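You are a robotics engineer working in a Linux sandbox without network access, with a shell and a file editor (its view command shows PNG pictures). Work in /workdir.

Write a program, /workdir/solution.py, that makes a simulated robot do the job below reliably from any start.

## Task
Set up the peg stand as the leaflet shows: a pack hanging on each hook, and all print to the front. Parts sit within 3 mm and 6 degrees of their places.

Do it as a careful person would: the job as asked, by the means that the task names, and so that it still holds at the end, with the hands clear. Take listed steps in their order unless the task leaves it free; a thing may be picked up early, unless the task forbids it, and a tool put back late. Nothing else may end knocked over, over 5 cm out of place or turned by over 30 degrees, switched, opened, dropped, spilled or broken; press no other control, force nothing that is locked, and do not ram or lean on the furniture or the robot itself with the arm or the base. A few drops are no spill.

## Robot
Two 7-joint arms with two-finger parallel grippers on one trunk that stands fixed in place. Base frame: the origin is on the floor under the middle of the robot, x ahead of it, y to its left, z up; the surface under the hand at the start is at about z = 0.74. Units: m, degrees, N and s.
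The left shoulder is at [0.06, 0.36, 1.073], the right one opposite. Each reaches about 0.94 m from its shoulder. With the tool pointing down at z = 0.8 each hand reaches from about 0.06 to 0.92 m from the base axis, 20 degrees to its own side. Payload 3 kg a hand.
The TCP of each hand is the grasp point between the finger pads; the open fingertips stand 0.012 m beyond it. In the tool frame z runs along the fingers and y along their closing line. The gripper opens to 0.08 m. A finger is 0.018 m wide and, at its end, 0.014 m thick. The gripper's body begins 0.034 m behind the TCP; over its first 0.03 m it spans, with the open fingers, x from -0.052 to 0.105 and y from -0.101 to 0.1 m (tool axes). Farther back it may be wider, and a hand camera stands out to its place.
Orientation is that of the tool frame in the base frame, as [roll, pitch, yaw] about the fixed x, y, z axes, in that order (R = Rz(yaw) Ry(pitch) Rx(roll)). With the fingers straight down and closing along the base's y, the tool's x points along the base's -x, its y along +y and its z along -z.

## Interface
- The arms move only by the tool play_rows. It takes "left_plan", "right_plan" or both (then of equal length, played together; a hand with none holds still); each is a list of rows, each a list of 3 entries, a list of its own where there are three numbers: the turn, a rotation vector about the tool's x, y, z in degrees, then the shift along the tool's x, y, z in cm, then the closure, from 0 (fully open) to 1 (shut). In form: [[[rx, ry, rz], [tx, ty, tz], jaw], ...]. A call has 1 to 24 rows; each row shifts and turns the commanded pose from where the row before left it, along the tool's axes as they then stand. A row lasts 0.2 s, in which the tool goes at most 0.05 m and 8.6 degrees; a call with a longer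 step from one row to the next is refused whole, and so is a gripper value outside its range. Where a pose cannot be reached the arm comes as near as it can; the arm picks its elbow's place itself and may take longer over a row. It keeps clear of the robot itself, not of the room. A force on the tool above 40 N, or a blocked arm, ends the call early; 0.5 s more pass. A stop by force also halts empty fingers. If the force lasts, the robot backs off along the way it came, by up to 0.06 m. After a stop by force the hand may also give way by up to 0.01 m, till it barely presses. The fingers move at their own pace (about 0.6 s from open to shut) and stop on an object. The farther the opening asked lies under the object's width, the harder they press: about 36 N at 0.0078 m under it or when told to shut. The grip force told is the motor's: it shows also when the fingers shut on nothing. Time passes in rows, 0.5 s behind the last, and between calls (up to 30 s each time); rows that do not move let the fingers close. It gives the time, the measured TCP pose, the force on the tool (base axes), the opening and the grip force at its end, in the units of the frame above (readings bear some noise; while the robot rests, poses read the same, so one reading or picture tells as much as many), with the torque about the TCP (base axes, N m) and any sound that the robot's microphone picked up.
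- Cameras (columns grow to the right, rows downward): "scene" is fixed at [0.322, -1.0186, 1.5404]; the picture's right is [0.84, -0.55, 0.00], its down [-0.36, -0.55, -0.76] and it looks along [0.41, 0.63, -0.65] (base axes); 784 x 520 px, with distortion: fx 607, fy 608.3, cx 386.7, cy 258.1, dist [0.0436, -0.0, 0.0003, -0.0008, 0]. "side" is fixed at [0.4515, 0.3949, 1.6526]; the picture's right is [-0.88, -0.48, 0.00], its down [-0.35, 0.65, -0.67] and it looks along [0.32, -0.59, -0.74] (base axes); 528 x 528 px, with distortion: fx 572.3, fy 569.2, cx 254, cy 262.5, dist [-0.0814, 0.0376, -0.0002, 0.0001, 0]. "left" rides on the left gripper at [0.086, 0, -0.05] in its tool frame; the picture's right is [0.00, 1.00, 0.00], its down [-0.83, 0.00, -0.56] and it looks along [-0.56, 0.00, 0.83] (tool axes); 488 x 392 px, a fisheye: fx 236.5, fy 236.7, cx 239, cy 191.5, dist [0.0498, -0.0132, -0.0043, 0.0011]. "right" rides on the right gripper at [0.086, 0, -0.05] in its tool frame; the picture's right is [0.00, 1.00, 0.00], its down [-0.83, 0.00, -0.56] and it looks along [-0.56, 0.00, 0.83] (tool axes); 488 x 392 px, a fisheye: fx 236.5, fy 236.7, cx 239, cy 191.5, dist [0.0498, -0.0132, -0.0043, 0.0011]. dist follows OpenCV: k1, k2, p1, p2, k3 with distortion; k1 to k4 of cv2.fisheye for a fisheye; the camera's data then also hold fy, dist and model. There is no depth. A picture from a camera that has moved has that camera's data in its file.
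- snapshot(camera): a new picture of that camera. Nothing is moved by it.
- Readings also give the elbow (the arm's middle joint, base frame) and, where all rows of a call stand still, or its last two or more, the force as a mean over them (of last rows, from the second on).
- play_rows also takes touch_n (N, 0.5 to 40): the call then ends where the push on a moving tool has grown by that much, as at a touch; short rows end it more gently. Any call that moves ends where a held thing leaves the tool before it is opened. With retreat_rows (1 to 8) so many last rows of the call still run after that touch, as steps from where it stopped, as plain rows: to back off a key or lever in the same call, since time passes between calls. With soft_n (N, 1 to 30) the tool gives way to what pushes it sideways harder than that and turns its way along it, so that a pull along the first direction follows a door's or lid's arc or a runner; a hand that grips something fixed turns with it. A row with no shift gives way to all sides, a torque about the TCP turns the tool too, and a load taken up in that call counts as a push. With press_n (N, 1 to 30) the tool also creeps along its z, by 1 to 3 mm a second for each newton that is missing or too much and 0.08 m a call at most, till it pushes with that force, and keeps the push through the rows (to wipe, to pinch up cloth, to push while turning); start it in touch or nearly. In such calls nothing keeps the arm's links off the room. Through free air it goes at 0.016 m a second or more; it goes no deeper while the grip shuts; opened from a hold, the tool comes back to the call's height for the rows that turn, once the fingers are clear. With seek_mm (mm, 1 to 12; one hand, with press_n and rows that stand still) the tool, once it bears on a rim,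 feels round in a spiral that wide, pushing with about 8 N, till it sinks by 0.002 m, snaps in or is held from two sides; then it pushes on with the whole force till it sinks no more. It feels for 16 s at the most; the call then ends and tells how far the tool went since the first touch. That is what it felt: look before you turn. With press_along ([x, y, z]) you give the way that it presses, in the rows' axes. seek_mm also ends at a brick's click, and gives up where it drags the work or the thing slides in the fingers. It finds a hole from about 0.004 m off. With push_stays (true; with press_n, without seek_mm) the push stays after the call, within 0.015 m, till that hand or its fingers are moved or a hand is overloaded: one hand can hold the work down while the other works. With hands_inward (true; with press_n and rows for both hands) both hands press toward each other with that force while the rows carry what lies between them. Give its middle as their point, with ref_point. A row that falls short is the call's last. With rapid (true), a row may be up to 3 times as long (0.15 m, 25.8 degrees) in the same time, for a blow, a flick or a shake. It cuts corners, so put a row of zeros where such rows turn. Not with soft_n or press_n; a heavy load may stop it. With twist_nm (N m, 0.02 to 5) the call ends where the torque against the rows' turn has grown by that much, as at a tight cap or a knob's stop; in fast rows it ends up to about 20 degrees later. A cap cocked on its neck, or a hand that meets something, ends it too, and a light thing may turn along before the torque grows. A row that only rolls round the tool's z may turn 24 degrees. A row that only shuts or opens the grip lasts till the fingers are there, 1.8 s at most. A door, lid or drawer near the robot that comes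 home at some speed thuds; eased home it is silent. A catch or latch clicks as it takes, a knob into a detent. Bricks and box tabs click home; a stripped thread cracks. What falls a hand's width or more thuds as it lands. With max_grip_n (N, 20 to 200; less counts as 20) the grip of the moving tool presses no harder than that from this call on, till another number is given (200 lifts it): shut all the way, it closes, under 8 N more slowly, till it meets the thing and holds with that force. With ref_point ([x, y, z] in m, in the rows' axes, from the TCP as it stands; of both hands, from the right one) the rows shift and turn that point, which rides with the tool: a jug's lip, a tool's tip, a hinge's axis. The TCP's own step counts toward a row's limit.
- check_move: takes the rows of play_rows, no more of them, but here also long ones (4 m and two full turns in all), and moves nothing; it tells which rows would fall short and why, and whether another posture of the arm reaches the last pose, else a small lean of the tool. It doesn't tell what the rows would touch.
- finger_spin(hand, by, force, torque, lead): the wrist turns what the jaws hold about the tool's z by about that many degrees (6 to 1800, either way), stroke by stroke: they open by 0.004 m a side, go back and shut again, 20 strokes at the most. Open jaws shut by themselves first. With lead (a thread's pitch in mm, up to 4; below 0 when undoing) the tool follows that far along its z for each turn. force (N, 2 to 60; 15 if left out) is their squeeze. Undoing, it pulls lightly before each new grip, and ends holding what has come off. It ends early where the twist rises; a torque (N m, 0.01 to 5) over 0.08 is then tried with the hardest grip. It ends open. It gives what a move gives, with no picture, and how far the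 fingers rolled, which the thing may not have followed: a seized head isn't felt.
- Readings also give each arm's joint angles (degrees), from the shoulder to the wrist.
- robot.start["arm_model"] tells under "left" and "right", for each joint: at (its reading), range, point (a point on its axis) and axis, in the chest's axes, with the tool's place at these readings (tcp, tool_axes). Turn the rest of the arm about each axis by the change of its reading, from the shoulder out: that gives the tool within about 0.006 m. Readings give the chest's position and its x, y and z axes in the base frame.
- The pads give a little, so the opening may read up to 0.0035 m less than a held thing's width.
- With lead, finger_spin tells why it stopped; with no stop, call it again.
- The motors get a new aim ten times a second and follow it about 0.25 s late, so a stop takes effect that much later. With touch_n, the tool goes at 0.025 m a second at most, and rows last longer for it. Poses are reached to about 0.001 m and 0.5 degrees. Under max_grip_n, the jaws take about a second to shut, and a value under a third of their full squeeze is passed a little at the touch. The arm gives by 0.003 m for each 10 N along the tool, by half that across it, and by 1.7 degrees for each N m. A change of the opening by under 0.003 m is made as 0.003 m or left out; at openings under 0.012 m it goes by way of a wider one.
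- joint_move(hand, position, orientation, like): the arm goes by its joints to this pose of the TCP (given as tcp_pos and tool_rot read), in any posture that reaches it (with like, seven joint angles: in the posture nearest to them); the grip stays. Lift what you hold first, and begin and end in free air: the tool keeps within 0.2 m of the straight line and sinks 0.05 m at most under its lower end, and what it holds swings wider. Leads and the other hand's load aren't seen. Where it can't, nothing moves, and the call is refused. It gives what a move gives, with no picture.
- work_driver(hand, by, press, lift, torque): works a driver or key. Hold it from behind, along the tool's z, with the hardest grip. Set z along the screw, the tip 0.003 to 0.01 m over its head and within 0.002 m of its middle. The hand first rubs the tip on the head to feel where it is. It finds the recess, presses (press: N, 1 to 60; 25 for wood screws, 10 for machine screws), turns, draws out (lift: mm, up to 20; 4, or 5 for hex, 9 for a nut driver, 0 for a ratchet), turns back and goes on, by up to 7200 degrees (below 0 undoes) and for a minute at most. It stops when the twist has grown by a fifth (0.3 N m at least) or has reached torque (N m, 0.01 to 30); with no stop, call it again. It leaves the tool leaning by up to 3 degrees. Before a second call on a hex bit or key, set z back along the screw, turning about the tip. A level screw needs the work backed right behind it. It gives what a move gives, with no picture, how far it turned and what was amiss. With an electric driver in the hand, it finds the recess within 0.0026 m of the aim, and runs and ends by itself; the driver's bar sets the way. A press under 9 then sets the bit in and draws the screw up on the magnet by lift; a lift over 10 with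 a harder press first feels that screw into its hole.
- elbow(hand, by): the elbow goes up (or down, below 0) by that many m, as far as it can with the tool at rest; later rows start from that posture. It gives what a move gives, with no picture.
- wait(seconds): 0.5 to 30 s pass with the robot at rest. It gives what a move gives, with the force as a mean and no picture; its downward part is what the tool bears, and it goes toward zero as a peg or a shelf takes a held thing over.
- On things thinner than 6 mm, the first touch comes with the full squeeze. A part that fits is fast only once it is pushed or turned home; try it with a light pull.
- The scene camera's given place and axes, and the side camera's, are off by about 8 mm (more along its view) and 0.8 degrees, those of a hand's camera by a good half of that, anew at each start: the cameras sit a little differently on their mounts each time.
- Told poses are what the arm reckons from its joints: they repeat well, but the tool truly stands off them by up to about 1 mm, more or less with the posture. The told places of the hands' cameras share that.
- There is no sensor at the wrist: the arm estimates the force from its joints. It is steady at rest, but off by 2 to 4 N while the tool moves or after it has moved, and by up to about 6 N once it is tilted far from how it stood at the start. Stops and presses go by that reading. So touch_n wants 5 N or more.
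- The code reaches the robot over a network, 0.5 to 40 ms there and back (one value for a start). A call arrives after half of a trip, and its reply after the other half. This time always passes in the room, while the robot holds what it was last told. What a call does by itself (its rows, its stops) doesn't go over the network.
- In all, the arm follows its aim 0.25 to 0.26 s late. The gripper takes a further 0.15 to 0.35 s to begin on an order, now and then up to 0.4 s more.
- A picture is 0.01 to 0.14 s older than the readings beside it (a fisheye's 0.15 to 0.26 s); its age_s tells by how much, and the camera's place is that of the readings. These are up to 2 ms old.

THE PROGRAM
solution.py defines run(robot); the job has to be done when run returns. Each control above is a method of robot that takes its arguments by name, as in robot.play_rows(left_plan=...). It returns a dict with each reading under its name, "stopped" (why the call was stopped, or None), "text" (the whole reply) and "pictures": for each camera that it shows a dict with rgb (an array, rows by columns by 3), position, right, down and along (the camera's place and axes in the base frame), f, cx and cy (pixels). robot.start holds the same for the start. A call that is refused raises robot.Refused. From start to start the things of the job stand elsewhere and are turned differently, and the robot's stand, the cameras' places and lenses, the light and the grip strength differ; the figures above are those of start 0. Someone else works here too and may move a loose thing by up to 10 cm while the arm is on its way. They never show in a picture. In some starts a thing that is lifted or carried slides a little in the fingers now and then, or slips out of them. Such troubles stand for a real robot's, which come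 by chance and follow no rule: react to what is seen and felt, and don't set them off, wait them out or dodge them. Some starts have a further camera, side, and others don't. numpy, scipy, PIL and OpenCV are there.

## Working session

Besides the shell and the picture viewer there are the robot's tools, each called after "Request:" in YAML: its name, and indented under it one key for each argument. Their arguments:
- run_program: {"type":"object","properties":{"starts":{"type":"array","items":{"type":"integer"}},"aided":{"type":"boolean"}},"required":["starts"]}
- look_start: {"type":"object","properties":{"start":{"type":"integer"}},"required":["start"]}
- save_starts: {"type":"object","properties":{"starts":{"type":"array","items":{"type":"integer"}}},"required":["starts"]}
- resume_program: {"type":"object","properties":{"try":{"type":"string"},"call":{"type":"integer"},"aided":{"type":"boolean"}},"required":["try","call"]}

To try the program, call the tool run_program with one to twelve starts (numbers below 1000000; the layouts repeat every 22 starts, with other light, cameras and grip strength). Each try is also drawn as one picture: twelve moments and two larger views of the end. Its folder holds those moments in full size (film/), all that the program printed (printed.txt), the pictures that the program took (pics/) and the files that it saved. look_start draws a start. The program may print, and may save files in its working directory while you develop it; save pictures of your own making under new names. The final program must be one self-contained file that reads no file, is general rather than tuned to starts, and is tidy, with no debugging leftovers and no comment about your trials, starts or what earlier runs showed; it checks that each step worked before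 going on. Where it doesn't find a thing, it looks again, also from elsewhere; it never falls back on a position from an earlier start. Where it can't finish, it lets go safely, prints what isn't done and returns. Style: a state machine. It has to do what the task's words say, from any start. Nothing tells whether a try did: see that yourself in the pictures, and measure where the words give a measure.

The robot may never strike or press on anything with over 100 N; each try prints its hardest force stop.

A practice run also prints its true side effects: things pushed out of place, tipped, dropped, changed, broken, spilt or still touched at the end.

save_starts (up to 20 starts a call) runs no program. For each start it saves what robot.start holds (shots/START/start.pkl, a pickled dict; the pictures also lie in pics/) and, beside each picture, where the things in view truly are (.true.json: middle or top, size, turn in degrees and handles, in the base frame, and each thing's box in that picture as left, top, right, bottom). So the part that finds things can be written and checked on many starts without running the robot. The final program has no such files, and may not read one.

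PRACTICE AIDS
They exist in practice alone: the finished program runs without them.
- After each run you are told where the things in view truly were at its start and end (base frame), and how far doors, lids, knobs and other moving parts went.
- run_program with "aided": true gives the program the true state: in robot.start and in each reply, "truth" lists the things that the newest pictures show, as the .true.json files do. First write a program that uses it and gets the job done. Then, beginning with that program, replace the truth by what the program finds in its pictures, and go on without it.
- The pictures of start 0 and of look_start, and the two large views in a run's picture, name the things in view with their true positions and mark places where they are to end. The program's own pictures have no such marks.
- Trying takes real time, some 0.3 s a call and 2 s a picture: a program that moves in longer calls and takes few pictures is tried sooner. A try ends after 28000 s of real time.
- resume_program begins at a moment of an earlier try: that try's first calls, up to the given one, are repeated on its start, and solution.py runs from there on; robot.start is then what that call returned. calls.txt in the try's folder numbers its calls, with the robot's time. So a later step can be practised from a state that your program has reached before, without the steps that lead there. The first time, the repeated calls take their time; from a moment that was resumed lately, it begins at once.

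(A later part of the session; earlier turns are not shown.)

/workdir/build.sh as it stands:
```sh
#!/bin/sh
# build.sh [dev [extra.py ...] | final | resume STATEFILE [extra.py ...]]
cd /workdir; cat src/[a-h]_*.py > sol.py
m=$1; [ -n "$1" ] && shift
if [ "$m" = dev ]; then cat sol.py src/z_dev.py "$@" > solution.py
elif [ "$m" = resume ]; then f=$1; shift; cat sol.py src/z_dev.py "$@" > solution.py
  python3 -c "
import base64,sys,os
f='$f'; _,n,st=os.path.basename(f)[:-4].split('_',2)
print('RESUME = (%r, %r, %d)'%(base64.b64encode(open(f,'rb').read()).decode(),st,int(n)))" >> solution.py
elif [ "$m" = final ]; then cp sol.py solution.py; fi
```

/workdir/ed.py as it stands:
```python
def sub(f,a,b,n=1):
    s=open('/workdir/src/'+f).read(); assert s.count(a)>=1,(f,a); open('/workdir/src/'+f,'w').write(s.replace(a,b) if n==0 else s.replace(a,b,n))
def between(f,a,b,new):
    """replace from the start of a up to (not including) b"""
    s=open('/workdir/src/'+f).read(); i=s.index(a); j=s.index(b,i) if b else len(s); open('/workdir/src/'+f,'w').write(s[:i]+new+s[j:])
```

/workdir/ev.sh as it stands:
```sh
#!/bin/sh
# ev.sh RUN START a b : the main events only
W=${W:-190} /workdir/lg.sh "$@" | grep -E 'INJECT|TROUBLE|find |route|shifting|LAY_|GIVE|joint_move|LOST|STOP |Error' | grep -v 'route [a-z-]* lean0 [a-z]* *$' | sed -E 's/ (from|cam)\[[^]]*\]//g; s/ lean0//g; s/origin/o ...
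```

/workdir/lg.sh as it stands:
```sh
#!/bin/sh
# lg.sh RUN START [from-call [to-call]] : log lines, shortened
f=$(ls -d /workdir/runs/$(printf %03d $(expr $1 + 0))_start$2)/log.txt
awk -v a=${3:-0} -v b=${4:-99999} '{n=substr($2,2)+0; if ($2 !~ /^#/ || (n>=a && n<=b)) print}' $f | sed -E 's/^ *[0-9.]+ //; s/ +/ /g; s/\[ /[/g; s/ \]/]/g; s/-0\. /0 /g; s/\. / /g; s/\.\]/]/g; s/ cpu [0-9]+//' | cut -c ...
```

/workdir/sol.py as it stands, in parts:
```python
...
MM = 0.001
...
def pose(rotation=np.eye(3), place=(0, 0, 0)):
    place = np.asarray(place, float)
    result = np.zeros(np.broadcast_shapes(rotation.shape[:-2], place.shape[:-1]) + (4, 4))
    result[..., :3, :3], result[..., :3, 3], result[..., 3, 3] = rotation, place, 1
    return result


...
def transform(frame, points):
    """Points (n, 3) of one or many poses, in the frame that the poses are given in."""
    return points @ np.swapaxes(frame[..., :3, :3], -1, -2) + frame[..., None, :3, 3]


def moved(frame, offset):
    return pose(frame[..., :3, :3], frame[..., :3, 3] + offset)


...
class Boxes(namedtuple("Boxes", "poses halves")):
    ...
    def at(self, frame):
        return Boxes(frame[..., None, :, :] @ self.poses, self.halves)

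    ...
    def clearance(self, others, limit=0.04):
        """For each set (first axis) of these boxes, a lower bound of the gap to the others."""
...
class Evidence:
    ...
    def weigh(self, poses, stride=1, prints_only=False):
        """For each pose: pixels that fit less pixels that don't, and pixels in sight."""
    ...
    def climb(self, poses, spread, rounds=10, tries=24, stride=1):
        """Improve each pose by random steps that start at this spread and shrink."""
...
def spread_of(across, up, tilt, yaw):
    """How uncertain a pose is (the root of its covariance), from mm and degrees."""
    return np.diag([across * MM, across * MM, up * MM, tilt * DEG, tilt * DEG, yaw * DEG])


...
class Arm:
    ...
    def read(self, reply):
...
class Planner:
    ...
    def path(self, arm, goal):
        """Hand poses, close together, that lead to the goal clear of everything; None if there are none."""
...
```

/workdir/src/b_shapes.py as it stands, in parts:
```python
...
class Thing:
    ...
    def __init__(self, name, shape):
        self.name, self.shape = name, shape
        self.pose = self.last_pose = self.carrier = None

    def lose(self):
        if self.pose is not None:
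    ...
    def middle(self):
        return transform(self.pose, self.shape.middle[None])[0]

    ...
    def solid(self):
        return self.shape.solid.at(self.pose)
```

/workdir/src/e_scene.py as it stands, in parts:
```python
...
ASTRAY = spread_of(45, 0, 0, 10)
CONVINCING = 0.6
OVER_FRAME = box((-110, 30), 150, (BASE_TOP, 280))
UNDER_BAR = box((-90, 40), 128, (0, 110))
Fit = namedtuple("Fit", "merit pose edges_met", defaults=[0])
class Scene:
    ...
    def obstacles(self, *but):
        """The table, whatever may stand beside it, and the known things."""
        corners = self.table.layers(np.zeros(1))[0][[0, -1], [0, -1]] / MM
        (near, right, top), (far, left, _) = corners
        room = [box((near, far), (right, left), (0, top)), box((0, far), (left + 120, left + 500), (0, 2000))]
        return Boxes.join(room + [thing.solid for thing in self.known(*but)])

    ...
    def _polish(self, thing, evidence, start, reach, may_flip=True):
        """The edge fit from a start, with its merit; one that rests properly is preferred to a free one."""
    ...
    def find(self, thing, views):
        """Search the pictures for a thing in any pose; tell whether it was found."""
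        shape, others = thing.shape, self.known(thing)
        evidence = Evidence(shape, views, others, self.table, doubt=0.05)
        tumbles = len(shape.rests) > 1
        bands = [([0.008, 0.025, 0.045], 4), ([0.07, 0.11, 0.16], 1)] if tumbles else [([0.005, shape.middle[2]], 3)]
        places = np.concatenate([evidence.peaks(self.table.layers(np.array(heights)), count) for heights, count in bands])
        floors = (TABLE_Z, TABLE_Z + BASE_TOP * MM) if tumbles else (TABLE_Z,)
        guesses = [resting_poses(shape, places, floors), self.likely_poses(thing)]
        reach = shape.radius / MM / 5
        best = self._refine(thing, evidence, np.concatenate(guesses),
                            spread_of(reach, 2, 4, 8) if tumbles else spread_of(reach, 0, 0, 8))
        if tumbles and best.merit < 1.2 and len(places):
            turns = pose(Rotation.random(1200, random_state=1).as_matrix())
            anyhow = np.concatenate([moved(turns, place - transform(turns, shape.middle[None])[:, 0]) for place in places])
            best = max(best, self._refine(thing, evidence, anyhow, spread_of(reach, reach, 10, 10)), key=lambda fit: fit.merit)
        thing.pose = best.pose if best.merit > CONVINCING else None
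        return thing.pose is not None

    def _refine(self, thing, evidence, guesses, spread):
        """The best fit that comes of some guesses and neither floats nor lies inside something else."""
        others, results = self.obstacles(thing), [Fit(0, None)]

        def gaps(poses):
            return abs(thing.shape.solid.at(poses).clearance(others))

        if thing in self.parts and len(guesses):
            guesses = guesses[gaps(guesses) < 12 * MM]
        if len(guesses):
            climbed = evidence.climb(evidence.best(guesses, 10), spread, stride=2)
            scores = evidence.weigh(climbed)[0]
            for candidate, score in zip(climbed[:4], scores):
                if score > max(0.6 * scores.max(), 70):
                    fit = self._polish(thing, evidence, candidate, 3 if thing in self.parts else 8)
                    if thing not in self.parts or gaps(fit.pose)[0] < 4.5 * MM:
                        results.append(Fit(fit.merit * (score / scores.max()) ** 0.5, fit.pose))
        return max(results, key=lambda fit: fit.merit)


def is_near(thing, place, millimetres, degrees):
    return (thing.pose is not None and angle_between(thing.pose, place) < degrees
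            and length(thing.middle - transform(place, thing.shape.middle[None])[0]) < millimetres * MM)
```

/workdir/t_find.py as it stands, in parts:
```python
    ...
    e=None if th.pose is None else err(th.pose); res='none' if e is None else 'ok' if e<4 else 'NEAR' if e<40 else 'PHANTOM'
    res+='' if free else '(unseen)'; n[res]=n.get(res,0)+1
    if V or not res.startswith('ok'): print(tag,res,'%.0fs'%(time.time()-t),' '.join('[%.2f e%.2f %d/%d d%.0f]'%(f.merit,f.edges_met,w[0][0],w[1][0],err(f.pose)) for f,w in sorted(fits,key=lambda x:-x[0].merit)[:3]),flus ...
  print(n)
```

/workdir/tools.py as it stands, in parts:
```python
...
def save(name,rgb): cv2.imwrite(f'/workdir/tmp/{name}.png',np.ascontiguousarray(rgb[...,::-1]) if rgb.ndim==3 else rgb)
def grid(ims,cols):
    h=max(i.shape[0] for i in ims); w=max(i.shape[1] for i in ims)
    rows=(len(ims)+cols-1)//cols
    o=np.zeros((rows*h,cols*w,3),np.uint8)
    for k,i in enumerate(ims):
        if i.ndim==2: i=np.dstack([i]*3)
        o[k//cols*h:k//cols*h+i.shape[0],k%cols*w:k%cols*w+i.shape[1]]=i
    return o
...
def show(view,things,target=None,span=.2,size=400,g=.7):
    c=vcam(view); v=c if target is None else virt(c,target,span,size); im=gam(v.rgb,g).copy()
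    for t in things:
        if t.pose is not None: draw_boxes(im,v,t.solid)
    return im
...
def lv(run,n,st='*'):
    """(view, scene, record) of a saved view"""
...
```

```bash
cd /workdir && ./build.sh && time V=1 python3 t_find.py hook 18:16 18:18 18:19 18:20 17:7 2>&1 | cut -c1-170 | tail -70
```

```text
18:18/19 ok 1s [1.58 e0.72 1661/2323 d1] [0.77 e0.23 1069/2692 d39] [0.72 e0.19 1041/2722 d38]
18:18/45 ok 1s [1.59 e0.57 1548/1851 d1] [1.57 e0.57 1526/1857 d1] [1.12 e0.44 1227/1777 d5]
18:18/51 ok 1s [1.67 e0.64 2834/3219 d1] [1.66 e0.63 2823/3221 d1] [1.65 e0.62 2800/3219 d1]
18:18/82 ok 1s [1.60 e0.74 1703/2415 d1] [0.91 e0.28 1185/2561 d7] [0.71 e0.21 1073/3131 d42]
18:18/88 ok 1s [1.23 e0.53 569/783 d48] [1.20 e0.49 583/796 d49] [1.19 e0.49 578/793 d48]
18:18/92 ok 1s [1.56 e0.76 1399/2221 d1] [0.71 e0.28 839/3110 d40] [0.70 e0.26 858/3093 d43]
18:18/103 ok 1s [1.62 e0.70 2323/3049 d1] [1.62 e0.70 2331/3049 d1] [1.62 e0.69 2330/3048 d1]
18:18/109 ok 1s [1.67 e0.68 2594/3129 d2] [1.67 e0.68 2634/3128 d2] [1.66 e0.67 2620/3128 d2]
18:18/115 ok 1s [1.72 e0.80 1727/2282 d1] [1.72 e0.79 1728/2282 d1] [0.80 e0.32 1094/3188 d39]
18:18/121 ok 1s [1.59 e0.83 1375/2391 d1] [0.78 e0.28 856/2434 d7] [0.52 e0.22 993/3293 d40]
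18:18/127 ok 0s [1.58 e0.79 1470/2386 d1]
18:18/133 ok 0s [1.57 e0.81 1428/2385 d1]
18:18/139 ok 0s [1.59 e0.81 1507/2391 d1]
18:18/145 ok 0s [1.57 e0.81 1447/2382 d1]
18:18/151 ok 1s [1.61 e0.80 1493/2384 d1] [0.85 e0.32 927/2423 d7] [0.59 e0.27 1038/3161 d45]
18:18/157 ok 0s [1.58 e0.82 1475/2395 d1] [0.84 e0.33 841/2434 d6] [0.63 e0.29 1129/3223 d43]
18:18/163 ok 1s [1.46 e0.73 1357/2428 d1] [0.50 e0.23 842/3153 d45] [0.49 e0.20 963/3258 d42]
18:18/169 ok 1s [1.52 e0.78 1462/2543 d1] [0.83 e0.31 925/2609 d7] [0.55 e0.17 760/3207 d36]
18:18/175 ok 0s [1.50 e0.75 1492/2568 d1]
18:18/181 ok 1s [1.55 e0.80 1474/2562 d1] [0.86 e0.32 979/2616 d7] [0.67 e0.31 1180/3213 d47]
18:18/187 ok 1s [1.49 e0.76 1454/2546 d1] [0.65 e0.30 1154/3206 d47] [0.57 e0.23 1096/3180 d49]
18:18/193 ok 0s [1.52 e0.79 1461/2560 d1]
18:18/199 ok 1s [1.53 e0.79 1511/2560 d1] [0.84 e0.31 930/2611 d7] [0.58 e0.20 754/3162 d36]
18:18/205 ok 0s [1.54 e0.83 1286/2418 d1]
18:19/14 ok 0s [1.60 e0.86 1209/2120 d1] [0.82 e0.34 686/2203 d7]
18:19/24 ok 1s [1.49 e0.77 1382/2528 d1] [0.72 e0.28 1315/2920 d37] [0.63 e0.21 839/3172 d40]
18:19/40 ok 1s [1.72 e0.70 1669/1945 d1] [1.70 e0.67 1689/1944 d1] [1.69 e0.67 1669/1939 d1]
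18:19/46 ok 1s [1.68 e0.66 2405/2724 d1] [1.68 e0.66 2402/2724 d1] [1.67 e0.64 2409/2726 d1]
18:19/89 ok 1s [1.69 e0.74 2341/2879 d1] [1.69 e0.74 2339/2880 d1] [1.69 e0.74 2341/2880 d1]
18:19/95 ok 1s [1.66 e0.69 2303/2757 d1] [1.65 e0.68 2301/2757 d1] [1.65 e0.68 2301/2757 d1]
18:19/112 ok 1s [1.35 e0.60 1889/3060 d1] [1.34 e0.59 1886/3060 d1] [1.06 e0.35 1704/3062 d2]
18:19/141 ok 1s [1.51 e0.76 1440/2506 d1] [0.71 e0.23 1016/3152 d39] [0.67 e0.26 854/3170 d40]
18:19/147 ok 1s [1.51 e0.76 1451/2500 d1] [0.70 e0.21 982/3163 d39] [0.68 e0.20 1044/3195 d39]
18:19/153 ok 1s [1.51 e0.77 1408/2497 d1] [0.67 e0.22 943/3155 d39] [0.67 e0.19 902/3181 d39]
18:19/159 ok 1s [1.51 e0.79 1364/2499 d1] [0.68 e0.21 956/3152 d39] [0.64 e0.23 770/3157 d40]
18:19/165 ok 1s [1.52 e0.78 1421/2497 d1] [0.66 e0.20 944/3173 d40] [0.65 e0.19 898/3085 d39]
18:19/171 ok 1s [1.53 e0.78 1433/2496 d1] [0.69 e0.20 975/3159 d39] [0.64 e0.18 876/3093 d38]
18:19/177 ok 0s [1.51 e0.78 1395/2487 d1] [0.62 e0.26 1181/3267 d49] [0.61 e0.22 1213/3092 d40]
18:19/183 ok 0s [1.48 e0.74 1425/2495 d1] [0.70 e0.30 1165/2912 d35] [0.53 e0.20 1072/3170 d47]
18:19/189 ok 1s [1.55 e0.80 1448/2496 d1] [1.55 e0.80 1455/2495 d1] [0.64 e0.22 910/3200 d39]
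18:19/195 ok 1s [1.51 e0.79 1400/2480 d1] [0.66 e0.21 964/3159 d39] [0.65 e0.19 979/3123 d39]
18:19/201 ok 0s [1.51 e0.77 1453/2490 d1] [0.68 e0.21 932/3141 d39] [0.61 e0.22 1262/3222 d46]
18:19/207 ok 1s [1.47 e0.76 1322/2486 d1] [0.62 e0.20 836/3159 d40] [0.61 e0.20 841/3162 d40]
18:19/213 ok 1s [1.46 e0.75 1370/2479 d1] [0.63 e0.21 855/3048 d38] [0.61 e0.21 775/3171 d37]
18:19/219 ok 1s [1.49 e0.77 1371/2482 d1] [0.60 e0.21 688/3131 d40] [0.54 e0.19 1147/3192 d45]
18:19/225 ok 1s [1.51 e0.77 1412/2490 d1] [0.71 e0.23 958/3144 d39] [0.60 e0.21 1277/3222 d46]
18:19/231 ok 1s [1.50 e0.78 1368/2480 d1] [0.66 e0.21 906/3171 d40] [0.60 e0.20 771/3133 d40]
18:19/237 ok 0s [1.52 e0.79 1387/2489 d1] [0.61 e0.17 892/3169 d38] [0.52 e0.18 1145/3291 d46]
18:19/243 ok 1s [1.45 e0.77 1254/2477 d1] [0.55 e0.16 696/3135 d38] [0.52 e0.20 1044/3213 d46]
18:19/249 ok 1s [1.49 e0.80 1341/2460 d1] [1.49 e0.79 1326/2460 d1] [0.65 e0.21 893/3125 d39]
18:19/255 ok 0s [1.47 e0.78 1301/2480 d1] [0.68 e0.23 828/3144 d39] [0.51 e0.22 995/3333 d42]
18:20/16 PHANTOM 1s [1.34 e0.62 97/106 d494] [1.23 e0.48 108/114 d547] [1.18 e0.49 105/123 d558]
18:20/20 PHANTOM 1s [0.83 e0.21 226/457 d159] [0.77 e0.27 222/614 d163] [0.66 e0.13 220/544 d144]
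18:20/24 NEAR 1s [1.13 e0.37 1196/1543 d26] [1.04 e0.35 2664/3840 d72] [0.88 e0.17 2610/3645 d22]
18:20/31 none 1s [0.71 e0.40 761/2362 d73] [0.66 e0.25 1063/2563 d111] [0.65 e0.27 1023/2622 d113]
18:20/34 PHANTOM 0s [1.46 e0.47 151/151 d494] [1.26 e0.43 150/150 d498] [1.22 e0.56 133/170 d492]
18:20/44 PHANTOM 1s [1.37 e0.41 688/688 d317] [1.15 e0.08 424/430 d250] [1.14 e0.08 426/433 d250]
18:20/51 none 1s [0.26 e0.21 75/1579 d90] [0.17 e0.13 63/1437 d118]
18:20/54 PHANTOM 1s [0.68 e0.16 67/152 d322] [0.64 e0.28 74/173 d300] [0.64 e0.26 74/167 d298]
18:20/59 ok 1s [1.64 e0.73 2228/2917 d1] [1.64 e0.73 2225/2917 d1] [1.63 e0.72 2225/2917 d1]
18:20/62 none 1s 
18:20/65 none 1s 
18:20/71 ok 1s [1.68 e0.73 2486/3068 d1] [1.68 e0.73 2479/3067 d1] [1.16 e0.38 1945/3051 d1]
18:20/98 ok 1s [1.57 e0.60 1450/1801 d1] [1.56 e0.58 1464/1798 d0] [1.11 e0.40 1297/1796 d6]
18:20/104 ok 1s [1.70 e0.70 2660/3101 d1] [1.35 e0.43 2405/3091 d1] [1.35 e0.42 2405/3091 d1]
18:20/124 ok 1s [1.80 e0.74 2788/3048 d1] [1.80 e0.74 2781/3047 d1] [1.44 e0.50 2448/3051 d1]
18:20/146 ok 1s [1.78 e0.75 2728/3062 d1] [1.76 e0.73 2724/3062 d1] [1.76 e0.73 2727/3063 d1]
18:20/187 ok 1s [1.72 e0.66 2754/3097 d0] [1.69 e0.65 2720/3094 d1] [1.68 e0.64 2727/3094 d1]
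17:7/22 PHANTOM 1s [0.79 e0.27 753/1424 d192] [0.76 e0.26 750/1486 d173] [0.70 e0.07 358/716 d157]
{'PHANTOM': 9, 'ok': 61, 'none': 6, 'NEAR': 1}
real	0m47.559s
user	0m46.371s
sys	0m1.405s
```

```bash
cd /workdir && cat t_survey.py; grep -h 'find ' runs/017_start{4,5,6,8}/log.txt | head -44 | cut -c1-130
```

```text
from tools import *
import sol as S, time, sys
def survey(n,show_=False):
    t0=time.time(); vs={}
    for side,V in (('r','v2 v0 v1 v3 v4'),('l','l0 l1 l2')):
        ss=[shot(8,v,n) for v in V.split()]; s=ss[0]; cam=S.Camera(s['pic'],S.pose(s['R'],s['p'])); vs[side]=[mkview(s,cam) for s in ss]
    tt=true_things(all_truth(8,n,'v0 v1 v2 v3 v4 l0 l1 l2'.split()))
    sc=S.Scene(); sc.table=S.Table(vs['r']+vs['l'])
    ok=sc.find(sc.frame,vs['r'])
    sc.frame.pose=sc.settled(sc.frame)
    sc.measure({sc.frame:S.spread_of(10,.6,.2,5)},vs['r'],8,True)
    sc.measure({sc.frame:S.spread_of(.3,.3,.05,.1)},vs['l'],8,True)
    sc.update(vs['r']+vs['l'])
    def rep():
        o=[]
        for th in sc.things:
            c=[T for k,sh,T in tt if sh is th.shape]
            if th.pose is None: o.append(th.name+' NONE')
            elif c: T=min(c,key=lambda T:S.length(T[:3,3]-th.pose[:3,3])); o.append('%s %.1f/%.1f'%(th.name[:4],S.length(T[:3,3]-th.pose[:3,3])*1e3,S.angle_between(T,th.pose)))
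        return ' '.join(o)
    print(n,rep(),round(time.time()-t0,1))
    if 0:
      for k in 'rl':
        sc.measure({t:(S.spread_of(3,.5,.2,3) if k=='r' else S.spread_of(.5,.3,.1,.3)) for t in sc.known(sc.leaflet,sc.holder,sc.rack,*sc.hooks)},vs[k],3,True)
      print(n,rep(),round(time.time()-t0,1))
    return sc,vs
if __name__=='__main__':
    for n in map(int,sys.argv[1:]): survey(n)
  34.0 #26    find frame [1, 2, 3, 4, 5] [1.67, 1.67, 1.66, 1.11] (0.8019 -0.2976 0.7374)[ 0.5 -0.4 -0.1] ERR [ 1.2  1.6 -2.9] yaw
  34.0 #26    find leaflet [1, 2, 3, 4, 5, 6, 7, 8] [1.45, 1.45, 1.02, 0.78] (0.9137 -0.6575 0.7411)[-0.1 -0.2  9.3] 
  34.0 #26    find full holder [1, 2, 3, 4, 5, 6, 7, 8] [1.07, 1.07] (0.8454 0.0307 0.7393)[-0.  -0.1 -0.1] 
  34.0 #26    find rack [1, 2, 3, 4, 5, 6, 7, 8] [1.05, 1.04, 1.05, 1.04] (0.7096 0.0007 0.7398)[-0.1  0.1 -0.1] 
  34.0 #26    find red pack [1, 2, 3, 4, 5, 6, 7, 8] [1.61, 1.61, 1.61] (0.6684 -0.5544 0.7399)[   0.1   -0.3 -152.8] ERR [-0.4  0
  34.0 #26    find blue pack [1, 2, 3, 4, 5, 6, 7, 8] [1.61, 1.61, 1.61, 1.61] (0.8059 -0.5514 0.7399)[  0.1   0.1 106.3] ERR [-1.
  34.0 #26    find yellow pack [1, 2, 3, 4, 5, 6, 7, 8] [1.31, 1.3, 1.31, 1.3] (0.6373 -0.3285 0.7400)[-0.   0.2 87.4] ERR [ 0.3  
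  34.0 #26    find hook [1, 2, 3, 4, 5, 6, 7, 8] [1.12, 1.6, 1.49, 1.61] (0.7098 0.0003 0.7897)[-0.  -0.3 -0.8] ERR [-0.2  0.7 -0.
  34.0 #26    find hook [1, 2, 3, 4, 5, 6, 7, 8] [1.18, 1.49, 1.6, 1.26] (0.7097 0.0654 0.7899)[-0.  -0.3 -0.9] ERR [-0.3  0.8 -0.
  34.0 #26    find hook [1, 2, 3, 4, 5, 6, 7, 8] [1.48, 1.26, 0.99, 1.08] (0.7097 -0.0646 0.7899)[-0.  -0.2  0.5] ERR [-0.3  0.1 -
 404.8 #266    find hook [68, 69, 70] [] None 
 438.0 #283    find hook [73, 74] [] None 
 480.9 #309    find hook [75, 76, 77, 78, 79, 80, 81, 82] [0.85, 0.82] (0.7995 -0.3841 0.9052)[-0.2 -0.4 -0. ] ERR [-0.5  0.9 -0. 
  34.2 #26    find frame [1, 2, 3, 4, 5] [1.78, 1.78, 1.78, 1.11] (0.8024 -0.2485 0.7386)[-0.  -0.1  0.1] ERR [ 2.3  1.4 -1.5] yaw
  34.2 #26    find leaflet [1, 2, 3, 4, 5, 6, 7, 8] [1.4, 1.4, 1.4, 1.4] (0.9522 -0.6516 0.7412)[-0.1 -0.3 18.3] 
  34.2 #26    find full holder [1, 2, 3, 4, 5, 6, 7, 8] [1.06] (0.8459 0.0811 0.7396)[-0.1 -0.1 -0.1] 
  34.2 #26    find rack [1, 2, 3, 4, 5, 6, 7, 8] [1.0, 1.0, 1.0, 1.01] (0.7102 0.0508 0.7399)[-0.   0.2 -0.1] 
  34.2 #26    find red pack [1, 2, 3, 4, 5, 6, 7, 8] [1.76, 1.77, 1.77, 1.36] (0.7308 -0.7828 0.7400)[  0.   -0.2 -66.9] ERR [-0.2
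  34.2 #26    find blue pack [1, 2, 3, 4, 5, 6, 7, 8] [1.74, 1.74, 1.74, 1.74] (0.6000 -0.4884 0.7400)[  0.   -0.1 -60.6] ERR [-0.
  34.2 #26    find yellow pack [1, 2, 3, 4, 5, 6, 7, 8] [1.68, 1.69, 1.68] (0.7702 -0.5308 0.7399)[   0.2   -0.2 -154.6] ERR [ 0.3
  34.2 #26    find hook [1, 2, 3, 4, 5, 6, 7, 8] [1.02, 1.56, 1.56, 1.5] (0.7105 -0.0148 0.7899)[-0.  -0.3 -0.5] ERR [ 0.5  0.5 -0
  34.2 #26    find hook [1, 2, 3, 4, 5, 6, 7, 8] [1.13, 1.57, 1.51, 1.52] (0.7106 0.0503 0.7900)[-0.  -0.3 -1. ] ERR [ 0.6  0.9 -0
  34.2 #26    find hook [1, 2, 3, 4, 5, 6, 7, 8] [1.54, 1.24, 0.93, 1.29] (0.7106 0.1156 0.7901)[ 0.1 -0.3 -0.1] ERR [ 0.7  0.6 -0
 258.9 #162    find hook [42, 43, 44] [1.76, 1.74, 1.74, 1.27] (0.7597 -0.1591 0.7726)[-179.9  -30.  -161.2] ERR [ 0.7  0.1 -0.1] 
  33.5 #26    find frame [1, 2, 3, 4, 5] [1.78, 1.78, 1.79, 1.13] (0.8040 -0.2564 0.7380)[-0.1 -0.3 -0.7] ERR [ 3.4 -5.6 -2.3] yaw
  33.5 #26    find leaflet [1, 2, 3, 4, 5, 6, 7, 8] [1.41, 1.41, 0.84] (0.8679 -0.6154 0.7415)[-0.  -0.2  1.1] 
  33.5 #26    find full holder [1, 2, 3, 4, 5, 6, 7, 8] [1.09] (0.8461 0.0797 0.7395)[ 0.1 -0.2 -0.1] 
  33.5 #26    find rack [1, 2, 3, 4, 5, 6, 7, 8] [1.07, 1.07, 1.07, 1.09] (0.7104 0.0496 0.7400)[ -0.1  -0.  179.9] 
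  33.5 #26    find red pack [1, 2, 3, 4, 5, 6, 7, 8] [1.41, 1.41, 1.41] (0.7867 -0.5663 0.7402)[-0.1  0.  44.8] ERR [-0.3 -1.2  0.
  33.5 #26    find blue pack [1, 2, 3, 4, 5, 6, 7, 8] [1.67, 1.67, 1.67] (0.7721 -0.6852 0.7403)[  0.   -0.1 -84.8] ERR [-0.9 -1.1
  33.5 #26    find yellow pack [1, 2, 3, 4, 5, 6, 7, 8] [1.63, 1.62, 1.62] (0.6116 -0.4176 0.7401)[-0.   0.1 36.1] ERR [ 0.7 -0.5 
  33.5 #26    find hook [1, 2, 3, 4, 5, 6, 7, 8] [1.09, 1.62, 1.62, 1.59] (0.7106 -0.0158 0.7899)[ 0.  -0.3 -0.9] ERR [ 0.7 -0.3 -
  33.5 #26    find hook [1, 2, 3, 4, 5, 6, 7, 8] [1.61, 1.57, 1.35, 1.32] (0.7102 0.0495 0.7901)[-0.  -0.3 -0.4] ERR [ 0.2 -0.3 -0
  33.5 #26    find hook [1, 2, 3, 4, 5, 6, 7, 8] [1.59, 1.33, 1.31, 1.51] (0.7104 0.1143 0.7900)[ 0.  -0.3 -1. ] ERR [ 0.4 -0.2 -0
  33.5 #26    find frame [1, 2, 3, 4, 5] [1.67, 1.67, 1.09, 1.08] (0.7980 -0.1513 0.7326)[-0.1  0.1 -0.1] ERR [-1.8 -0.9 -7.3] yaw
  33.5 #26    find leaflet [1, 2, 3, 4, 5, 6, 7, 8] [1.3, 1.3] (0.9827 -0.4706 0.7406)[-0.1 -0.4  4.2] 
  33.5 #26    find full holder [1, 2, 3, 4, 5, 6, 7, 8] [1.04, 1.04, 1.04] (0.8447 0.1810 0.7398)[ 0.1 -0.1  0. ] 
  33.5 #26    find rack [1, 2, 3, 4, 5, 6, 7, 8] [0.97, 0.98, 0.98, 0.82] (0.7091 0.1511 0.7400)[  0.   -0.1 179.9] 
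  33.5 #26    find red pack [1, 2, 3, 4, 5, 6, 7, 8] [1.59, 1.59, 1.6, 1.6] (0.8039 -0.5194 0.7400)[ -0.1  -0.  -40.5] ERR [-0.1  
  33.5 #26    find blue pack [1, 2, 3, 4, 5, 6, 7, 8] [1.78, 1.78, 1.78] (0.6156 -0.0906 0.7401)[  0.    0.1 -55.7] ERR [-0.3  0.3
  33.5 #26    find yellow pack [1, 2, 3, 4, 5, 6, 7, 8] [1.44, 1.45, 1.43] (0.8804 -0.3097 0.7402)[   0.    -0.2 -165.4] ERR [-0.5
  33.5 #26    find hook [1, 2, 3, 4, 5, 6, 7, 8] [1.47, 1.08, 1.46, 1.4] (0.7098 0.0855 0.7897)[-0.  -0.3  0.5] ERR [-0.2  0.2 -0.
  33.5 #26    find hook [1, 2, 3, 4, 5, 6, 7, 8] [1.4, 1.41, 1.27, 1.06] (0.7094 0.2159 0.7903)[-0.  -0.2  0.3] ERR [-0.6  0.7  0.
  33.5 #26    find hook [1, 2, 3, 4, 5, 6, 7, 8] [1.39, 1.26, 1.1, 1.05] (0.7095 0.1507 0.7901)[ 0.  -0.2 -0.4] ERR [-0.4  0.9 -0.
```

```bash
cd /workdir && V=1 python3 t_find.py hook 18:16 2>&1 | cut -c1-170 | tail -70; ./ev.sh 18 20 45 330 | cut -c1-200 | head -50
```

```text
18:16/18 PHANTOM 1s [0.93 e0.35 1297/2230 d54] [0.87 e0.32 1283/2272 d52] [0.82 e0.28 865/2299 d37]
18:16/22 PHANTOM 1s [0.91 e0.34 1413/2436 d56] [0.90 e0.35 1447/2607 d53] [0.89 e0.31 1044/2675 d40]
18:16/27 ok 1s [1.88 e0.89 1446/1826 d1] [0.95 e0.31 1237/2586 d36] [0.92 e0.31 1241/2571 d36]
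18:16/51 ok 1s [1.68 e0.65 1677/1959 d1] [1.66 e0.64 1663/1955 d1] [1.66 e0.64 1666/1971 d1]
18:16/57 ok 1s [1.65 e0.65 2685/3148 d1] [1.64 e0.65 2679/3147 d1] [1.26 e0.44 2567/3113 d4]
18:16/85 none 1s [0.53 e0.12 58/205 d1267] [0.51 e0.12 52/182 d1261] [0.50 e0.26 55/203 d1312]
18:16/88 none 1s [0.75 e0.66 188/1963 d924]
{'PHANTOM': 2, 'ok': 3, 'none': 2}
#56 INJECT hook z [-2 -85 202]
#60 LOST hook (0.798 -0.235 0.942)[0.2 -0.1 -0.1]
#60 TROUBLE the hook slipped out of the fingers
#71 find hook [16, 17, 18] [1.23, 1.34, 0.95, 1.18, 1.01, 0.69, 1.12, 0.96] (0.848 0.051 0.848)[2.6 3.1 -125.5] ERR [186.4 -73.8 59.8] yaw -125.5 tilt 4.1/1
#71 route NONE
#71 shifting ('left', '(0.849 0.050 0.847)[180 -30 -75]', 'w 25', 'x[0 1 -1]')
#76 LOST hook (0.848 0.051 0.848)[2.6 3.1 -125.5]
#76 TROUBLE the hook is not where it was
#87 find hook [20, 21, 22] [0.5, 0.77, 0.66, 0.83, 0.53, 0.5, 0.39, 0.5] (0.700 -0.263 0.762)[90 0.1 -162.7] ERR [-37.8 -24.5 -152.9] yaw -162.7 tilt 90.0/5
#87 route o R x[0 9 21] | HO (0.611 0.000 1.047)[0 -45 180] L y[7 0 -10] | HO (0.610 -0.001 1.047)[
#93 LOST hook (0.700 -0.263 0.762)[90 0.1 -162.7]
#93 TROUBLE the hook is not where it was
#103 find hook [24, 25, 26] [1.13, 0.62, 0.63, 1.04, 0.88, 0.84, 0.87] (0.778 -0.225 0.917)[-171.5 68.5 -35.6] ERR [4.9 12.7 32.4] yaw -35.6 tilt 111.3/5
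#103 route o R y[-3 0 23] | bar R 
#107 TROUBLE the hook has moved
#113 route o R y[-6 0 23] | rack R x[0 7 20] | bar R 
#117 LOST hook (0.796 -0.236 0.920)[-178 73.1 -37.8]
#117 TROUBLE the hook is not where it was
#126 find hook [31, 32, 33] [0.35, 0.65, 0.44, 0.47, 0.7] None 
#135 find hook [34, 35, 36] [1.22, 1.46, 1.22, 1.26] (0.995 0.143 0.769)[0 0 -134.7] ERR [336.6 14.6 -20.2] yaw -134.7 tilt 0.0/1
#135 route o R x[0 4 21] | bar R 
#158 LOST hook (0.995 0.143 0.769)[0 0 -134.7]
#158 TROUBLE something has been moved
#173 find hook [44, 45, 46] [1.14, 1.14, 1.15, 1.11, 0.29, 1.37, 1.06, 0.99] (0.734 -0.013 0.781)[0 0 -125.2] ERR [71.5 -203.9 -8.2] yaw -125.2 tilt 0.0/1
#181 LOST hook (0.734 -0.013 0.781)[0 0 -125.2]
#181 TROUBLE something has been moved
#196 find hook [51, 52, 53] [0.17, 0.26] None 
#205 find hook [54, 55, 56] [0.42, 0.68, 0.51, 0.64, 0.47, 0.64] (0.577 -0.411 0.749)[90 0 94] ERR [-195.1 -206.8 -150.1] yaw 94.0 tilt 90.0/0
#213 LOST hook (0.577 -0.411 0.749)[90 0 94]
#213 TROUBLE something has been moved
#214 LAY_ASIDE ('hook', 2)
#219 LOST hook (0.612 -0.400 0.771)[-0.9 -0.2 45.1]
#229 find hook [59, 60, 61] [1.64, 1.63, 1.64, 1.1] (0.633 -0.378 0.747)[-40 89.8 5.7] ERR [-0.2 -0.2 0.4] yaw -40.3 tilt 89.9/90
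#229 find hook [59, 60, 61] [0.65] None 
#238 find hook [62, 63, 64] [] None 
#247 find hook [65, 66, 67] [] None 
#247 route NONE
#247 shifting ('right', '(0.617 -0.396 0.777)[-180 -30 75]', 'w 2', 'y[-30 -1 -24]')
#262 LAY_ASIDE ('hook', 2)
#266 LOST hook (0.614 -0.400 0.747)[88.6 89.6 134.5]
#275 find hook [71, 72, 73] [1.68, 1.68, 1.15, 1.16] (0.613 -0.400 0.747)[-50.3 89.8 -4.1] ERR [-0.6 -0.6 0.5] yaw -50.1 tilt 89.9/90
#275 find hook [71, 72, 73] [0.76] (0.800 -0.235 0.905)[0.6 -0.7 2.8] ERR [0.6 -2.1 -0] yaw 2.8 tilt 0.9/0
#275 route o R y[-8 0 13] | table (0.615 -0.408 0.747)[30 90 0] R y[-8 0 13] | rack R x[0 -6 21] from[0 
#290 route table (0.615 -0.408 0.747)[30 90 0] R y[-8 0 13] | rack R x[0 -6 21] | bar R 
#305 route o R y[-8 0 13] | rack R x[0 -6 21] | bar R 
#322 route rack R x[0 -6 21] | bar R 
#329 TROUBLE the hook has slid in the fingers
 if STOP_AFTER and STOP_AFTER(job): log('STOPPED FOR PRACTICE'); raise SystemError('stop')
SystemError: stop
```

```bash
cd /workdir && cat > tmp/e.py <<'EOF'
from ed import *
f='src/e_scene.py'
between(f,'''        best = self._refine(thing, evidence, np.concatenate(guesses),''','''def is_near(''','''        best = self._refine(thing, evidence, np.concatenate(guesses),
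                            spread_of(reach, 2, 4, 8) if tumbles else spread_of(reach, 0, 0, 8))
        if tumbles and best.merit < 1.2 and len(places):
            turns = pose(Rotation.random(1200, random_state=1).as_matrix())
            anyhow = np.concatenate([moved(turns, place - transform(turns, shape.middle[None])[:, 0]) for place in places])
            best = max(best, self._refine(thing, evidence, anyhow, spread_of(reach, reach, 10, 10)), key=lambda fit: fit.merit)
        thing.pose = best.pose if best.merit > CONVINCING else None
        thing.is_dim = thing in self.parts and best.merit < PLAIN
        return thing.pose is not None

    def _refine(self, thing, evidence, guesses, spread):
        """The best fit that comes of some guesses and neither floats nor lies inside something else."""
        others, results = self.obstacles(thing), [Fit(0, None)]

        def gaps(poses):
            return abs(thing.shape.solid.at(poses).clearance(others))

        if thing in self.parts and len(guesses):
            guesses = guesses[gaps(guesses) < 12 * MM]
        if len(guesses):
            count = 32 if thing in self.hooks else 10
            climbed = evidence.climb(evidence.best(guesses, count), spread, stride=2)
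            scores = evidence.weigh(climbed)[0]
            for candidate, score in zip(climbed[:count * 2 // 5], scores):
                if score > max(0.5 * scores.max(), 70):
                    fit = self._polish(thing, evidence, candidate, 3 if thing in self.parts else 8)
                    if thing not in self.parts or gaps(fit.pose)[0] < 4.5 * MM:
                        results.append(Fit(fit.merit * (score / scores.max() * min(score / 900, 1)) ** 0.3, fit.pose))
        return max(results, key=lambda fit: fit.merit)


''')
sub(f,'CONVINCING = 0.6\n','CONVINCING, PLAIN = 0.6, 1.2\n')
sub('src/b_shapes.py','''        self.pose = self.last_pose = self.carrier = None
''','''        self.pose = self.last_pose = self.carrier = None
        self.is_dim = False
''')
s=open('t_find.py').read()
s=s.replace("res+='' if free else '(unseen)';","res+=('' if free else '(unseen)')+('-dim' if th.pose is not None and th.is_dim else '');")
s=s.replace("if V or not res.startswith('ok')","if V or res!='ok'")
open('t_find.py','w').write(s)
EOF
python3 tmp/e.py && ./build.sh && (python3 t_find.py hook 18:16 18:20 17:7 17:4 17:5 > tmp/f1.txt 2>&1 & python3 t_find.py hook 18:18 18:19 > tmp/f2.txt 2>&1; wait); cut -c1-170 tmp/f1.txt tmp/f2.txt
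```

```text
18:16/18 PHANTOM 1s [0.93 e0.35 1297/2230 d54] [0.87 e0.32 1283/2272 d52] [0.82 e0.28 865/2299 d37]
18:16/22 PHANTOM 1s [0.91 e0.34 1413/2436 d56] [0.90 e0.35 1447/2607 d53] [0.89 e0.31 1044/2675 d40]
18:16/27 ok 1s [1.88 e0.89 1446/1826 d1] [0.95 e0.31 1237/2586 d36] [0.92 e0.31 1241/2571 d36]
18:16/51 ok 1s [1.68 e0.65 1677/1959 d1] [1.66 e0.64 1663/1955 d1] [1.66 e0.64 1666/1971 d1]
18:16/57 ok 1s [1.65 e0.65 2685/3148 d1] [1.64 e0.65 2679/3147 d1] [1.26 e0.44 2567/3113 d4]
18:16/85 none 1s [0.53 e0.12 58/205 d1267] [0.51 e0.12 52/182 d1261] [0.50 e0.26 55/203 d1312]
18:16/88 none 1s [0.75 e0.66 188/1963 d924]
18:20/16 PHANTOM 1s [1.34 e0.62 97/106 d494] [1.23 e0.48 108/114 d547] [1.18 e0.49 105/123 d558]
18:20/20 PHANTOM 1s [0.83 e0.21 226/457 d159] [0.77 e0.27 222/614 d163] [0.66 e0.13 220/544 d144]
18:20/24 NEAR 1s [1.13 e0.37 1196/1543 d26] [1.04 e0.35 2664/3840 d72] [0.88 e0.17 2610/3645 d22]
18:20/31 none 1s [0.71 e0.40 761/2362 d73] [0.66 e0.25 1063/2563 d111] [0.65 e0.27 1023/2622 d113]
18:20/34 PHANTOM 0s [1.46 e0.47 151/151 d494] [1.26 e0.43 150/150 d498] [1.22 e0.56 133/170 d492]
18:20/44 PHANTOM 1s [1.37 e0.41 688/688 d317] [1.15 e0.08 424/430 d250] [1.14 e0.08 426/433 d250]
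18:20/51 none 1s [0.26 e0.21 75/1579 d90] [0.17 e0.13 63/1437 d118]
18:20/54 PHANTOM 1s [0.68 e0.16 67/152 d322] [0.64 e0.28 74/173 d300] [0.64 e0.26 74/167 d298]
18:20/59 ok 1s [1.64 e0.73 2228/2917 d1] [1.64 e0.73 2225/2917 d1] [1.63 e0.72 2225/2917 d1]
18:20/62 none 1s 
18:20/65 none 1s 
18:20/71 ok 1s [1.68 e0.73 2486/3068 d1] [1.68 e0.73 2479/3067 d1] [1.16 e0.38 1945/3051 d1]
18:20/98 ok 1s [1.57 e0.60 1450/1801 d1] [1.56 e0.58 1464/1798 d0] [1.11 e0.40 1297/1796 d6]
18:20/104 ok 1s [1.70 e0.70 2660/3101 d1] [1.35 e0.43 2405/3091 d1] [1.35 e0.42 2405/3091 d1]
18:20/124 ok 1s [1.80 e0.74 2788/3048 d1] [1.80 e0.74 2781/3047 d1] [1.44 e0.50 2448/3051 d1]
18:20/146 ok 1s [1.78 e0.75 2728/3062 d1] [1.76 e0.73 2724/3062 d1] [1.76 e0.73 2727/3063 d1]
18:20/187 ok 0s [1.72 e0.66 2754/3097 d0] [1.69 e0.65 2720/3094 d1] [1.68 e0.64 2727/3094 d1]
17:5/42 ok 1s [1.76 e0.73 1788/2087 d1] [1.74 e0.73 1784/2084 d1] [1.74 e0.73 1773/2082 d1]
17:7/22 PHANTOM 1s [0.79 e0.27 753/1424 d192] [0.76 e0.26 750/1486 d173] [0.70 e0.07 358/716 d157]
17:8/27 ok 0s [1.63 e0.80 1561/2233 d2] [1.03 e0.41 1071/2210 d57]
{'PHANTOM': 8, 'ok': 12, 'none': 6, 'NEAR': 1}
18:18/14 PHANTOM 1s [0.66 e0.27 575/2111 d40] [0.63 e0.31 825/2524 d45] [0.57 e0.29 669/2356 d45]
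18:18/19 ok 1s [1.58 e0.72 1661/2323 d1] [0.77 e0.23 1069/2692 d39] [0.72 e0.19 1041/2722 d38]
18:18/45 ok 1s [1.59 e0.57 1548/1851 d1] [1.57 e0.57 1526/1857 d1] [1.12 e0.44 1227/1777 d5]
18:18/51 ok 1s [1.67 e0.64 2834/3219 d1] [1.66 e0.63 2823/3221 d1] [1.65 e0.62 2800/3219 d1]
18:18/82 ok 1s [1.60 e0.74 1703/2415 d1] [0.91 e0.28 1185/2561 d7] [0.71 e0.21 1073/3131 d42]
18:18/88 ok 1s [1.23 e0.53 569/783 d48] [1.20 e0.49 583/796 d49] [1.19 e0.49 578/793 d48]
18:18/92 ok 1s [1.56 e0.76 1399/2221 d1] [0.71 e0.28 839/3110 d40] [0.70 e0.26 858/3093 d43]
18:18/103 ok 1s [1.62 e0.70 2323/3049 d1] [1.62 e0.70 2331/3049 d1] [1.62 e0.69 2330/3048 d1]
18:18/109 ok 1s [1.67 e0.68 2594/3129 d2] [1.67 e0.68 2634/3128 d2] [1.66 e0.67 2620/3128 d2]
18:18/115 ok 1s [1.72 e0.80 1727/2282 d1] [1.72 e0.79 1728/2282 d1] [0.80 e0.32 1094/3188 d39]
18:18/121 ok 1s [1.59 e0.83 1375/2391 d1] [0.78 e0.28 856/2434 d7] [0.52 e0.22 993/3293 d40]
18:18/127 ok 0s [1.58 e0.79 1470/2386 d1]
18:19/14 ok 0s [1.60 e0.86 1209/2120 d1] [0.82 e0.34 686/2203 d7]
18:19/24 ok 1s [1.49 e0.77 1382/2528 d1] [0.72 e0.28 1315/2920 d37] [0.63 e0.21 839/3172 d40]
18:19/40 ok 1s [1.72 e0.70 1669/1945 d1] [1.70 e0.67 1689/1944 d1] [1.69 e0.67 1669/1939 d1]
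18:19/46 ok 1s [1.68 e0.66 2405/2724 d1] [1.68 e0.66 2402/2724 d1] [1.67 e0.64 2409/2726 d1]
18:19/89 ok 1s [1.69 e0.74 2341/2879 d1] [1.69 e0.74 2339/2880 d1] [1.69 e0.74 2341/2880 d1]
18:19/95 ok 1s [1.66 e0.69 2303/2757 d1] [1.65 e0.68 2301/2757 d1] [1.65 e0.68 2301/2757 d1]
18:19/112 ok 1s [1.35 e0.60 1889/3060 d1] [1.34 e0.59 1886/3060 d1] [1.06 e0.35 1704/3062 d2]
16:0/37 ok 1s [1.38 e0.75 1159/1791 d1] [1.37 e0.74 1146/1793 d1] [1.02 e0.51 808/1556 d57]
16:3/22 ok 0s [1.45 e0.87 597/1504 d1] [0.63 e0.35 465/1672 d39] [0.54 e0.30 368/1520 d47]
16:3/34 none 1s [1.00 e0.63 356/928 d59] [0.81 e0.38 476/1075 d60] [0.73 e0.45 317/1114 d57]
16:3/64 NEAR 1s [1.05 e0.61 331/1126 d8] [0.91 e0.58 346/1001 d27] [0.68 e0.31 288/750 d26]
17:15/22 ok 1s [1.64 e0.73 1890/2437 d1] [1.25 e0.53 1278/2227 d59] [1.17 e0.37 1316/2019 d49]
{'PHANTOM': 1, 'ok': 21, 'none': 1, 'NEAR': 1}Traceback (most recent call last):
  File "/workdir/tmp/e.py", line 3, in <module>
    between(f,'''        best = self._refine(thing, evidence, np.concatenate(guesses),''','''def is_near(''','''        best = self._refine(thing, evidence, np.concatenate(guesses),
    ~~~~~~~^^^^^^^^^^^^^^^^^^^^^^^^^^^^^^^^^^^^^^^^^^^^^^^^^^^^^^^^^^^^^^^^^^^^^^^^^^^^^^^^^^^^^^^^^^^^^^^^^^^^^^^^^^^^^^^^^^^^^^^^^^^^^^^^^^^^^^^^^^^^^^^^^^^^^^^^^^^^^^^^^^^^^^^^^^
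                                spread_of(reach, 2, 4, 8) if tumbles else spread_of(reach, 0, 0, 8))
                                ^^^^^^^^^^^^^^^^^^^^^^^^^^^^^^^^^^^^^^^^^^^^^^^^^^^^^^^^^^^^^^^^^^^^
    ...<28 lines>...
    
    
    ''')
    ^^^^
  File "/workdir/ed.py", line 5, in between
    s=open('/workdir/src/'+f).read(); i=s.index(a); j=s.index(b,i) if b else len(s); open('/workdir/src/'+f,'w').write(s[:i]+new+s[j:])
      ~~~~^^^^^^^^^^^^^^^^^^^
FileNotFoundError: [Errno 2] No such file or directory: '/workdir/src/src/e_scene.py'
```

```bash
cd /workdir && sed -i "s#'src/#'#g" tmp/e.py && python3 tmp/e.py && ./build.sh && { python3 t_find.py hook 18:16 18:20 17:7 17:4 17:5 17:8 17:15 16:0 16:3 > tmp/f1.txt 2>&1 & python3 t_find.py hook 18:18 18:19 > tmp/f2.txt 2>&1; wait; cut -c1-170 tmp/f1.txt tmp/f2.txt; }
```

```text
18:16/85 none 2s [0.54 e0.14 57/207 d1269] [0.54 e0.28 59/199 d1306] [0.53 e0.15 45/168 d1282]
18:16/88 none 1s [0.85 e0.74 214/1881 d923]
18:20/16 PHANTOM-dim 2s [1.48 e0.71 107/109 d513] [1.32 e0.57 111/119 d562] [1.32 e0.58 99/105 d505]
18:20/20 none 2s [0.83 e0.22 221/436 d160] [0.77 e0.18 228/473 d159] [0.77 e0.28 218/610 d163]
18:20/24 PHANTOM-dim 2s [1.18 e0.44 943/1236 d30] [1.13 e0.41 2510/3479 d13] [1.03 e0.34 2768/3963 d68]
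18:20/31 none 2s [0.84 e0.51 816/2425 d105] [0.71 e0.37 874/2550 d104] [0.68 e0.38 767/2574 d71]
18:20/34 PHANTOM-dim 2s [1.45 e0.46 151/151 d493] [1.39 e0.55 152/153 d489] [1.38 e0.41 137/138 d477]
18:20/44 PHANTOM-dim 2s [1.37 e0.42 666/668 d313] [1.14 e0.07 423/429 d253] [1.14 e0.07 377/383 d269]
18:20/51 none 2s [0.33 e0.29 82/1773 d90] [0.20 e0.15 88/1817 d135]
18:20/54 none 2s [0.69 e0.29 73/151 d323] [0.67 e0.15 66/149 d316] [0.67 e0.30 69/160 d288]
18:20/62 none 2s [1.04 e0.48 64/83 d435] [0.98 e0.45 58/80 d447] [0.95 e0.43 58/83 d440]
18:20/65 none 1s 
17:7/22 none 2s [0.76 e0.26 767/1519 d171] [0.73 e0.22 425/808 d138] [0.70 e0.17 688/1279 d184]
17:4/68 none 2s 
17:4/73 none 1s 
16:3/64 NEAR-dim 2s [1.33 e0.81 410/759 d27] [1.22 e0.78 373/835 d21] [1.07 e0.67 376/919 d38]
{'ok': 18, 'none': 11, 'PHANTOM-dim': 4, 'NEAR-dim': 1}
18:18/88 PHANTOM-dim 2s [1.25 e0.59 387/723 d1] [1.21 e0.55 561/819 d51] [1.19 e0.49 576/789 d50]
{'ok': 51, 'PHANTOM-dim': 1}
```

```bash
cd /workdir && cat > tmp/v.py <<'EOF'
import sys; sys.path.insert(0,'/workdir')
from tools import *
import sol as S
ims=[]
for n in (16,17,18,24,25,26):
    v,sc,d=lv(18,n,20)
    print(n,[ (t['centre'],t['yaw'],t.get('tilt')) for t in d['truth'] if t['name']=='display hook' and t['centre'][1]<-.1])
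    ims.append(show(v,[],np.array([0.79,-0.235,0.905]),.16,380,.9))
save('a',grid(ims,3))
EOF
python3 tmp/v.py
```

```text
16 [([0.768, -0.235, 0.915], -90.0, 5)]
17 [([0.768, -0.235, 0.915], -90.0, 5)]
18 [([0.768, -0.235, 0.915], -90.0, 5)]
24 [([0.768, -0.235, 0.915], -90.0, 5)]
25 [([0.768, -0.235, 0.915], -90.0, 5)]
26 [([0.768, -0.235, 0.915], -90.0, 5)]
```

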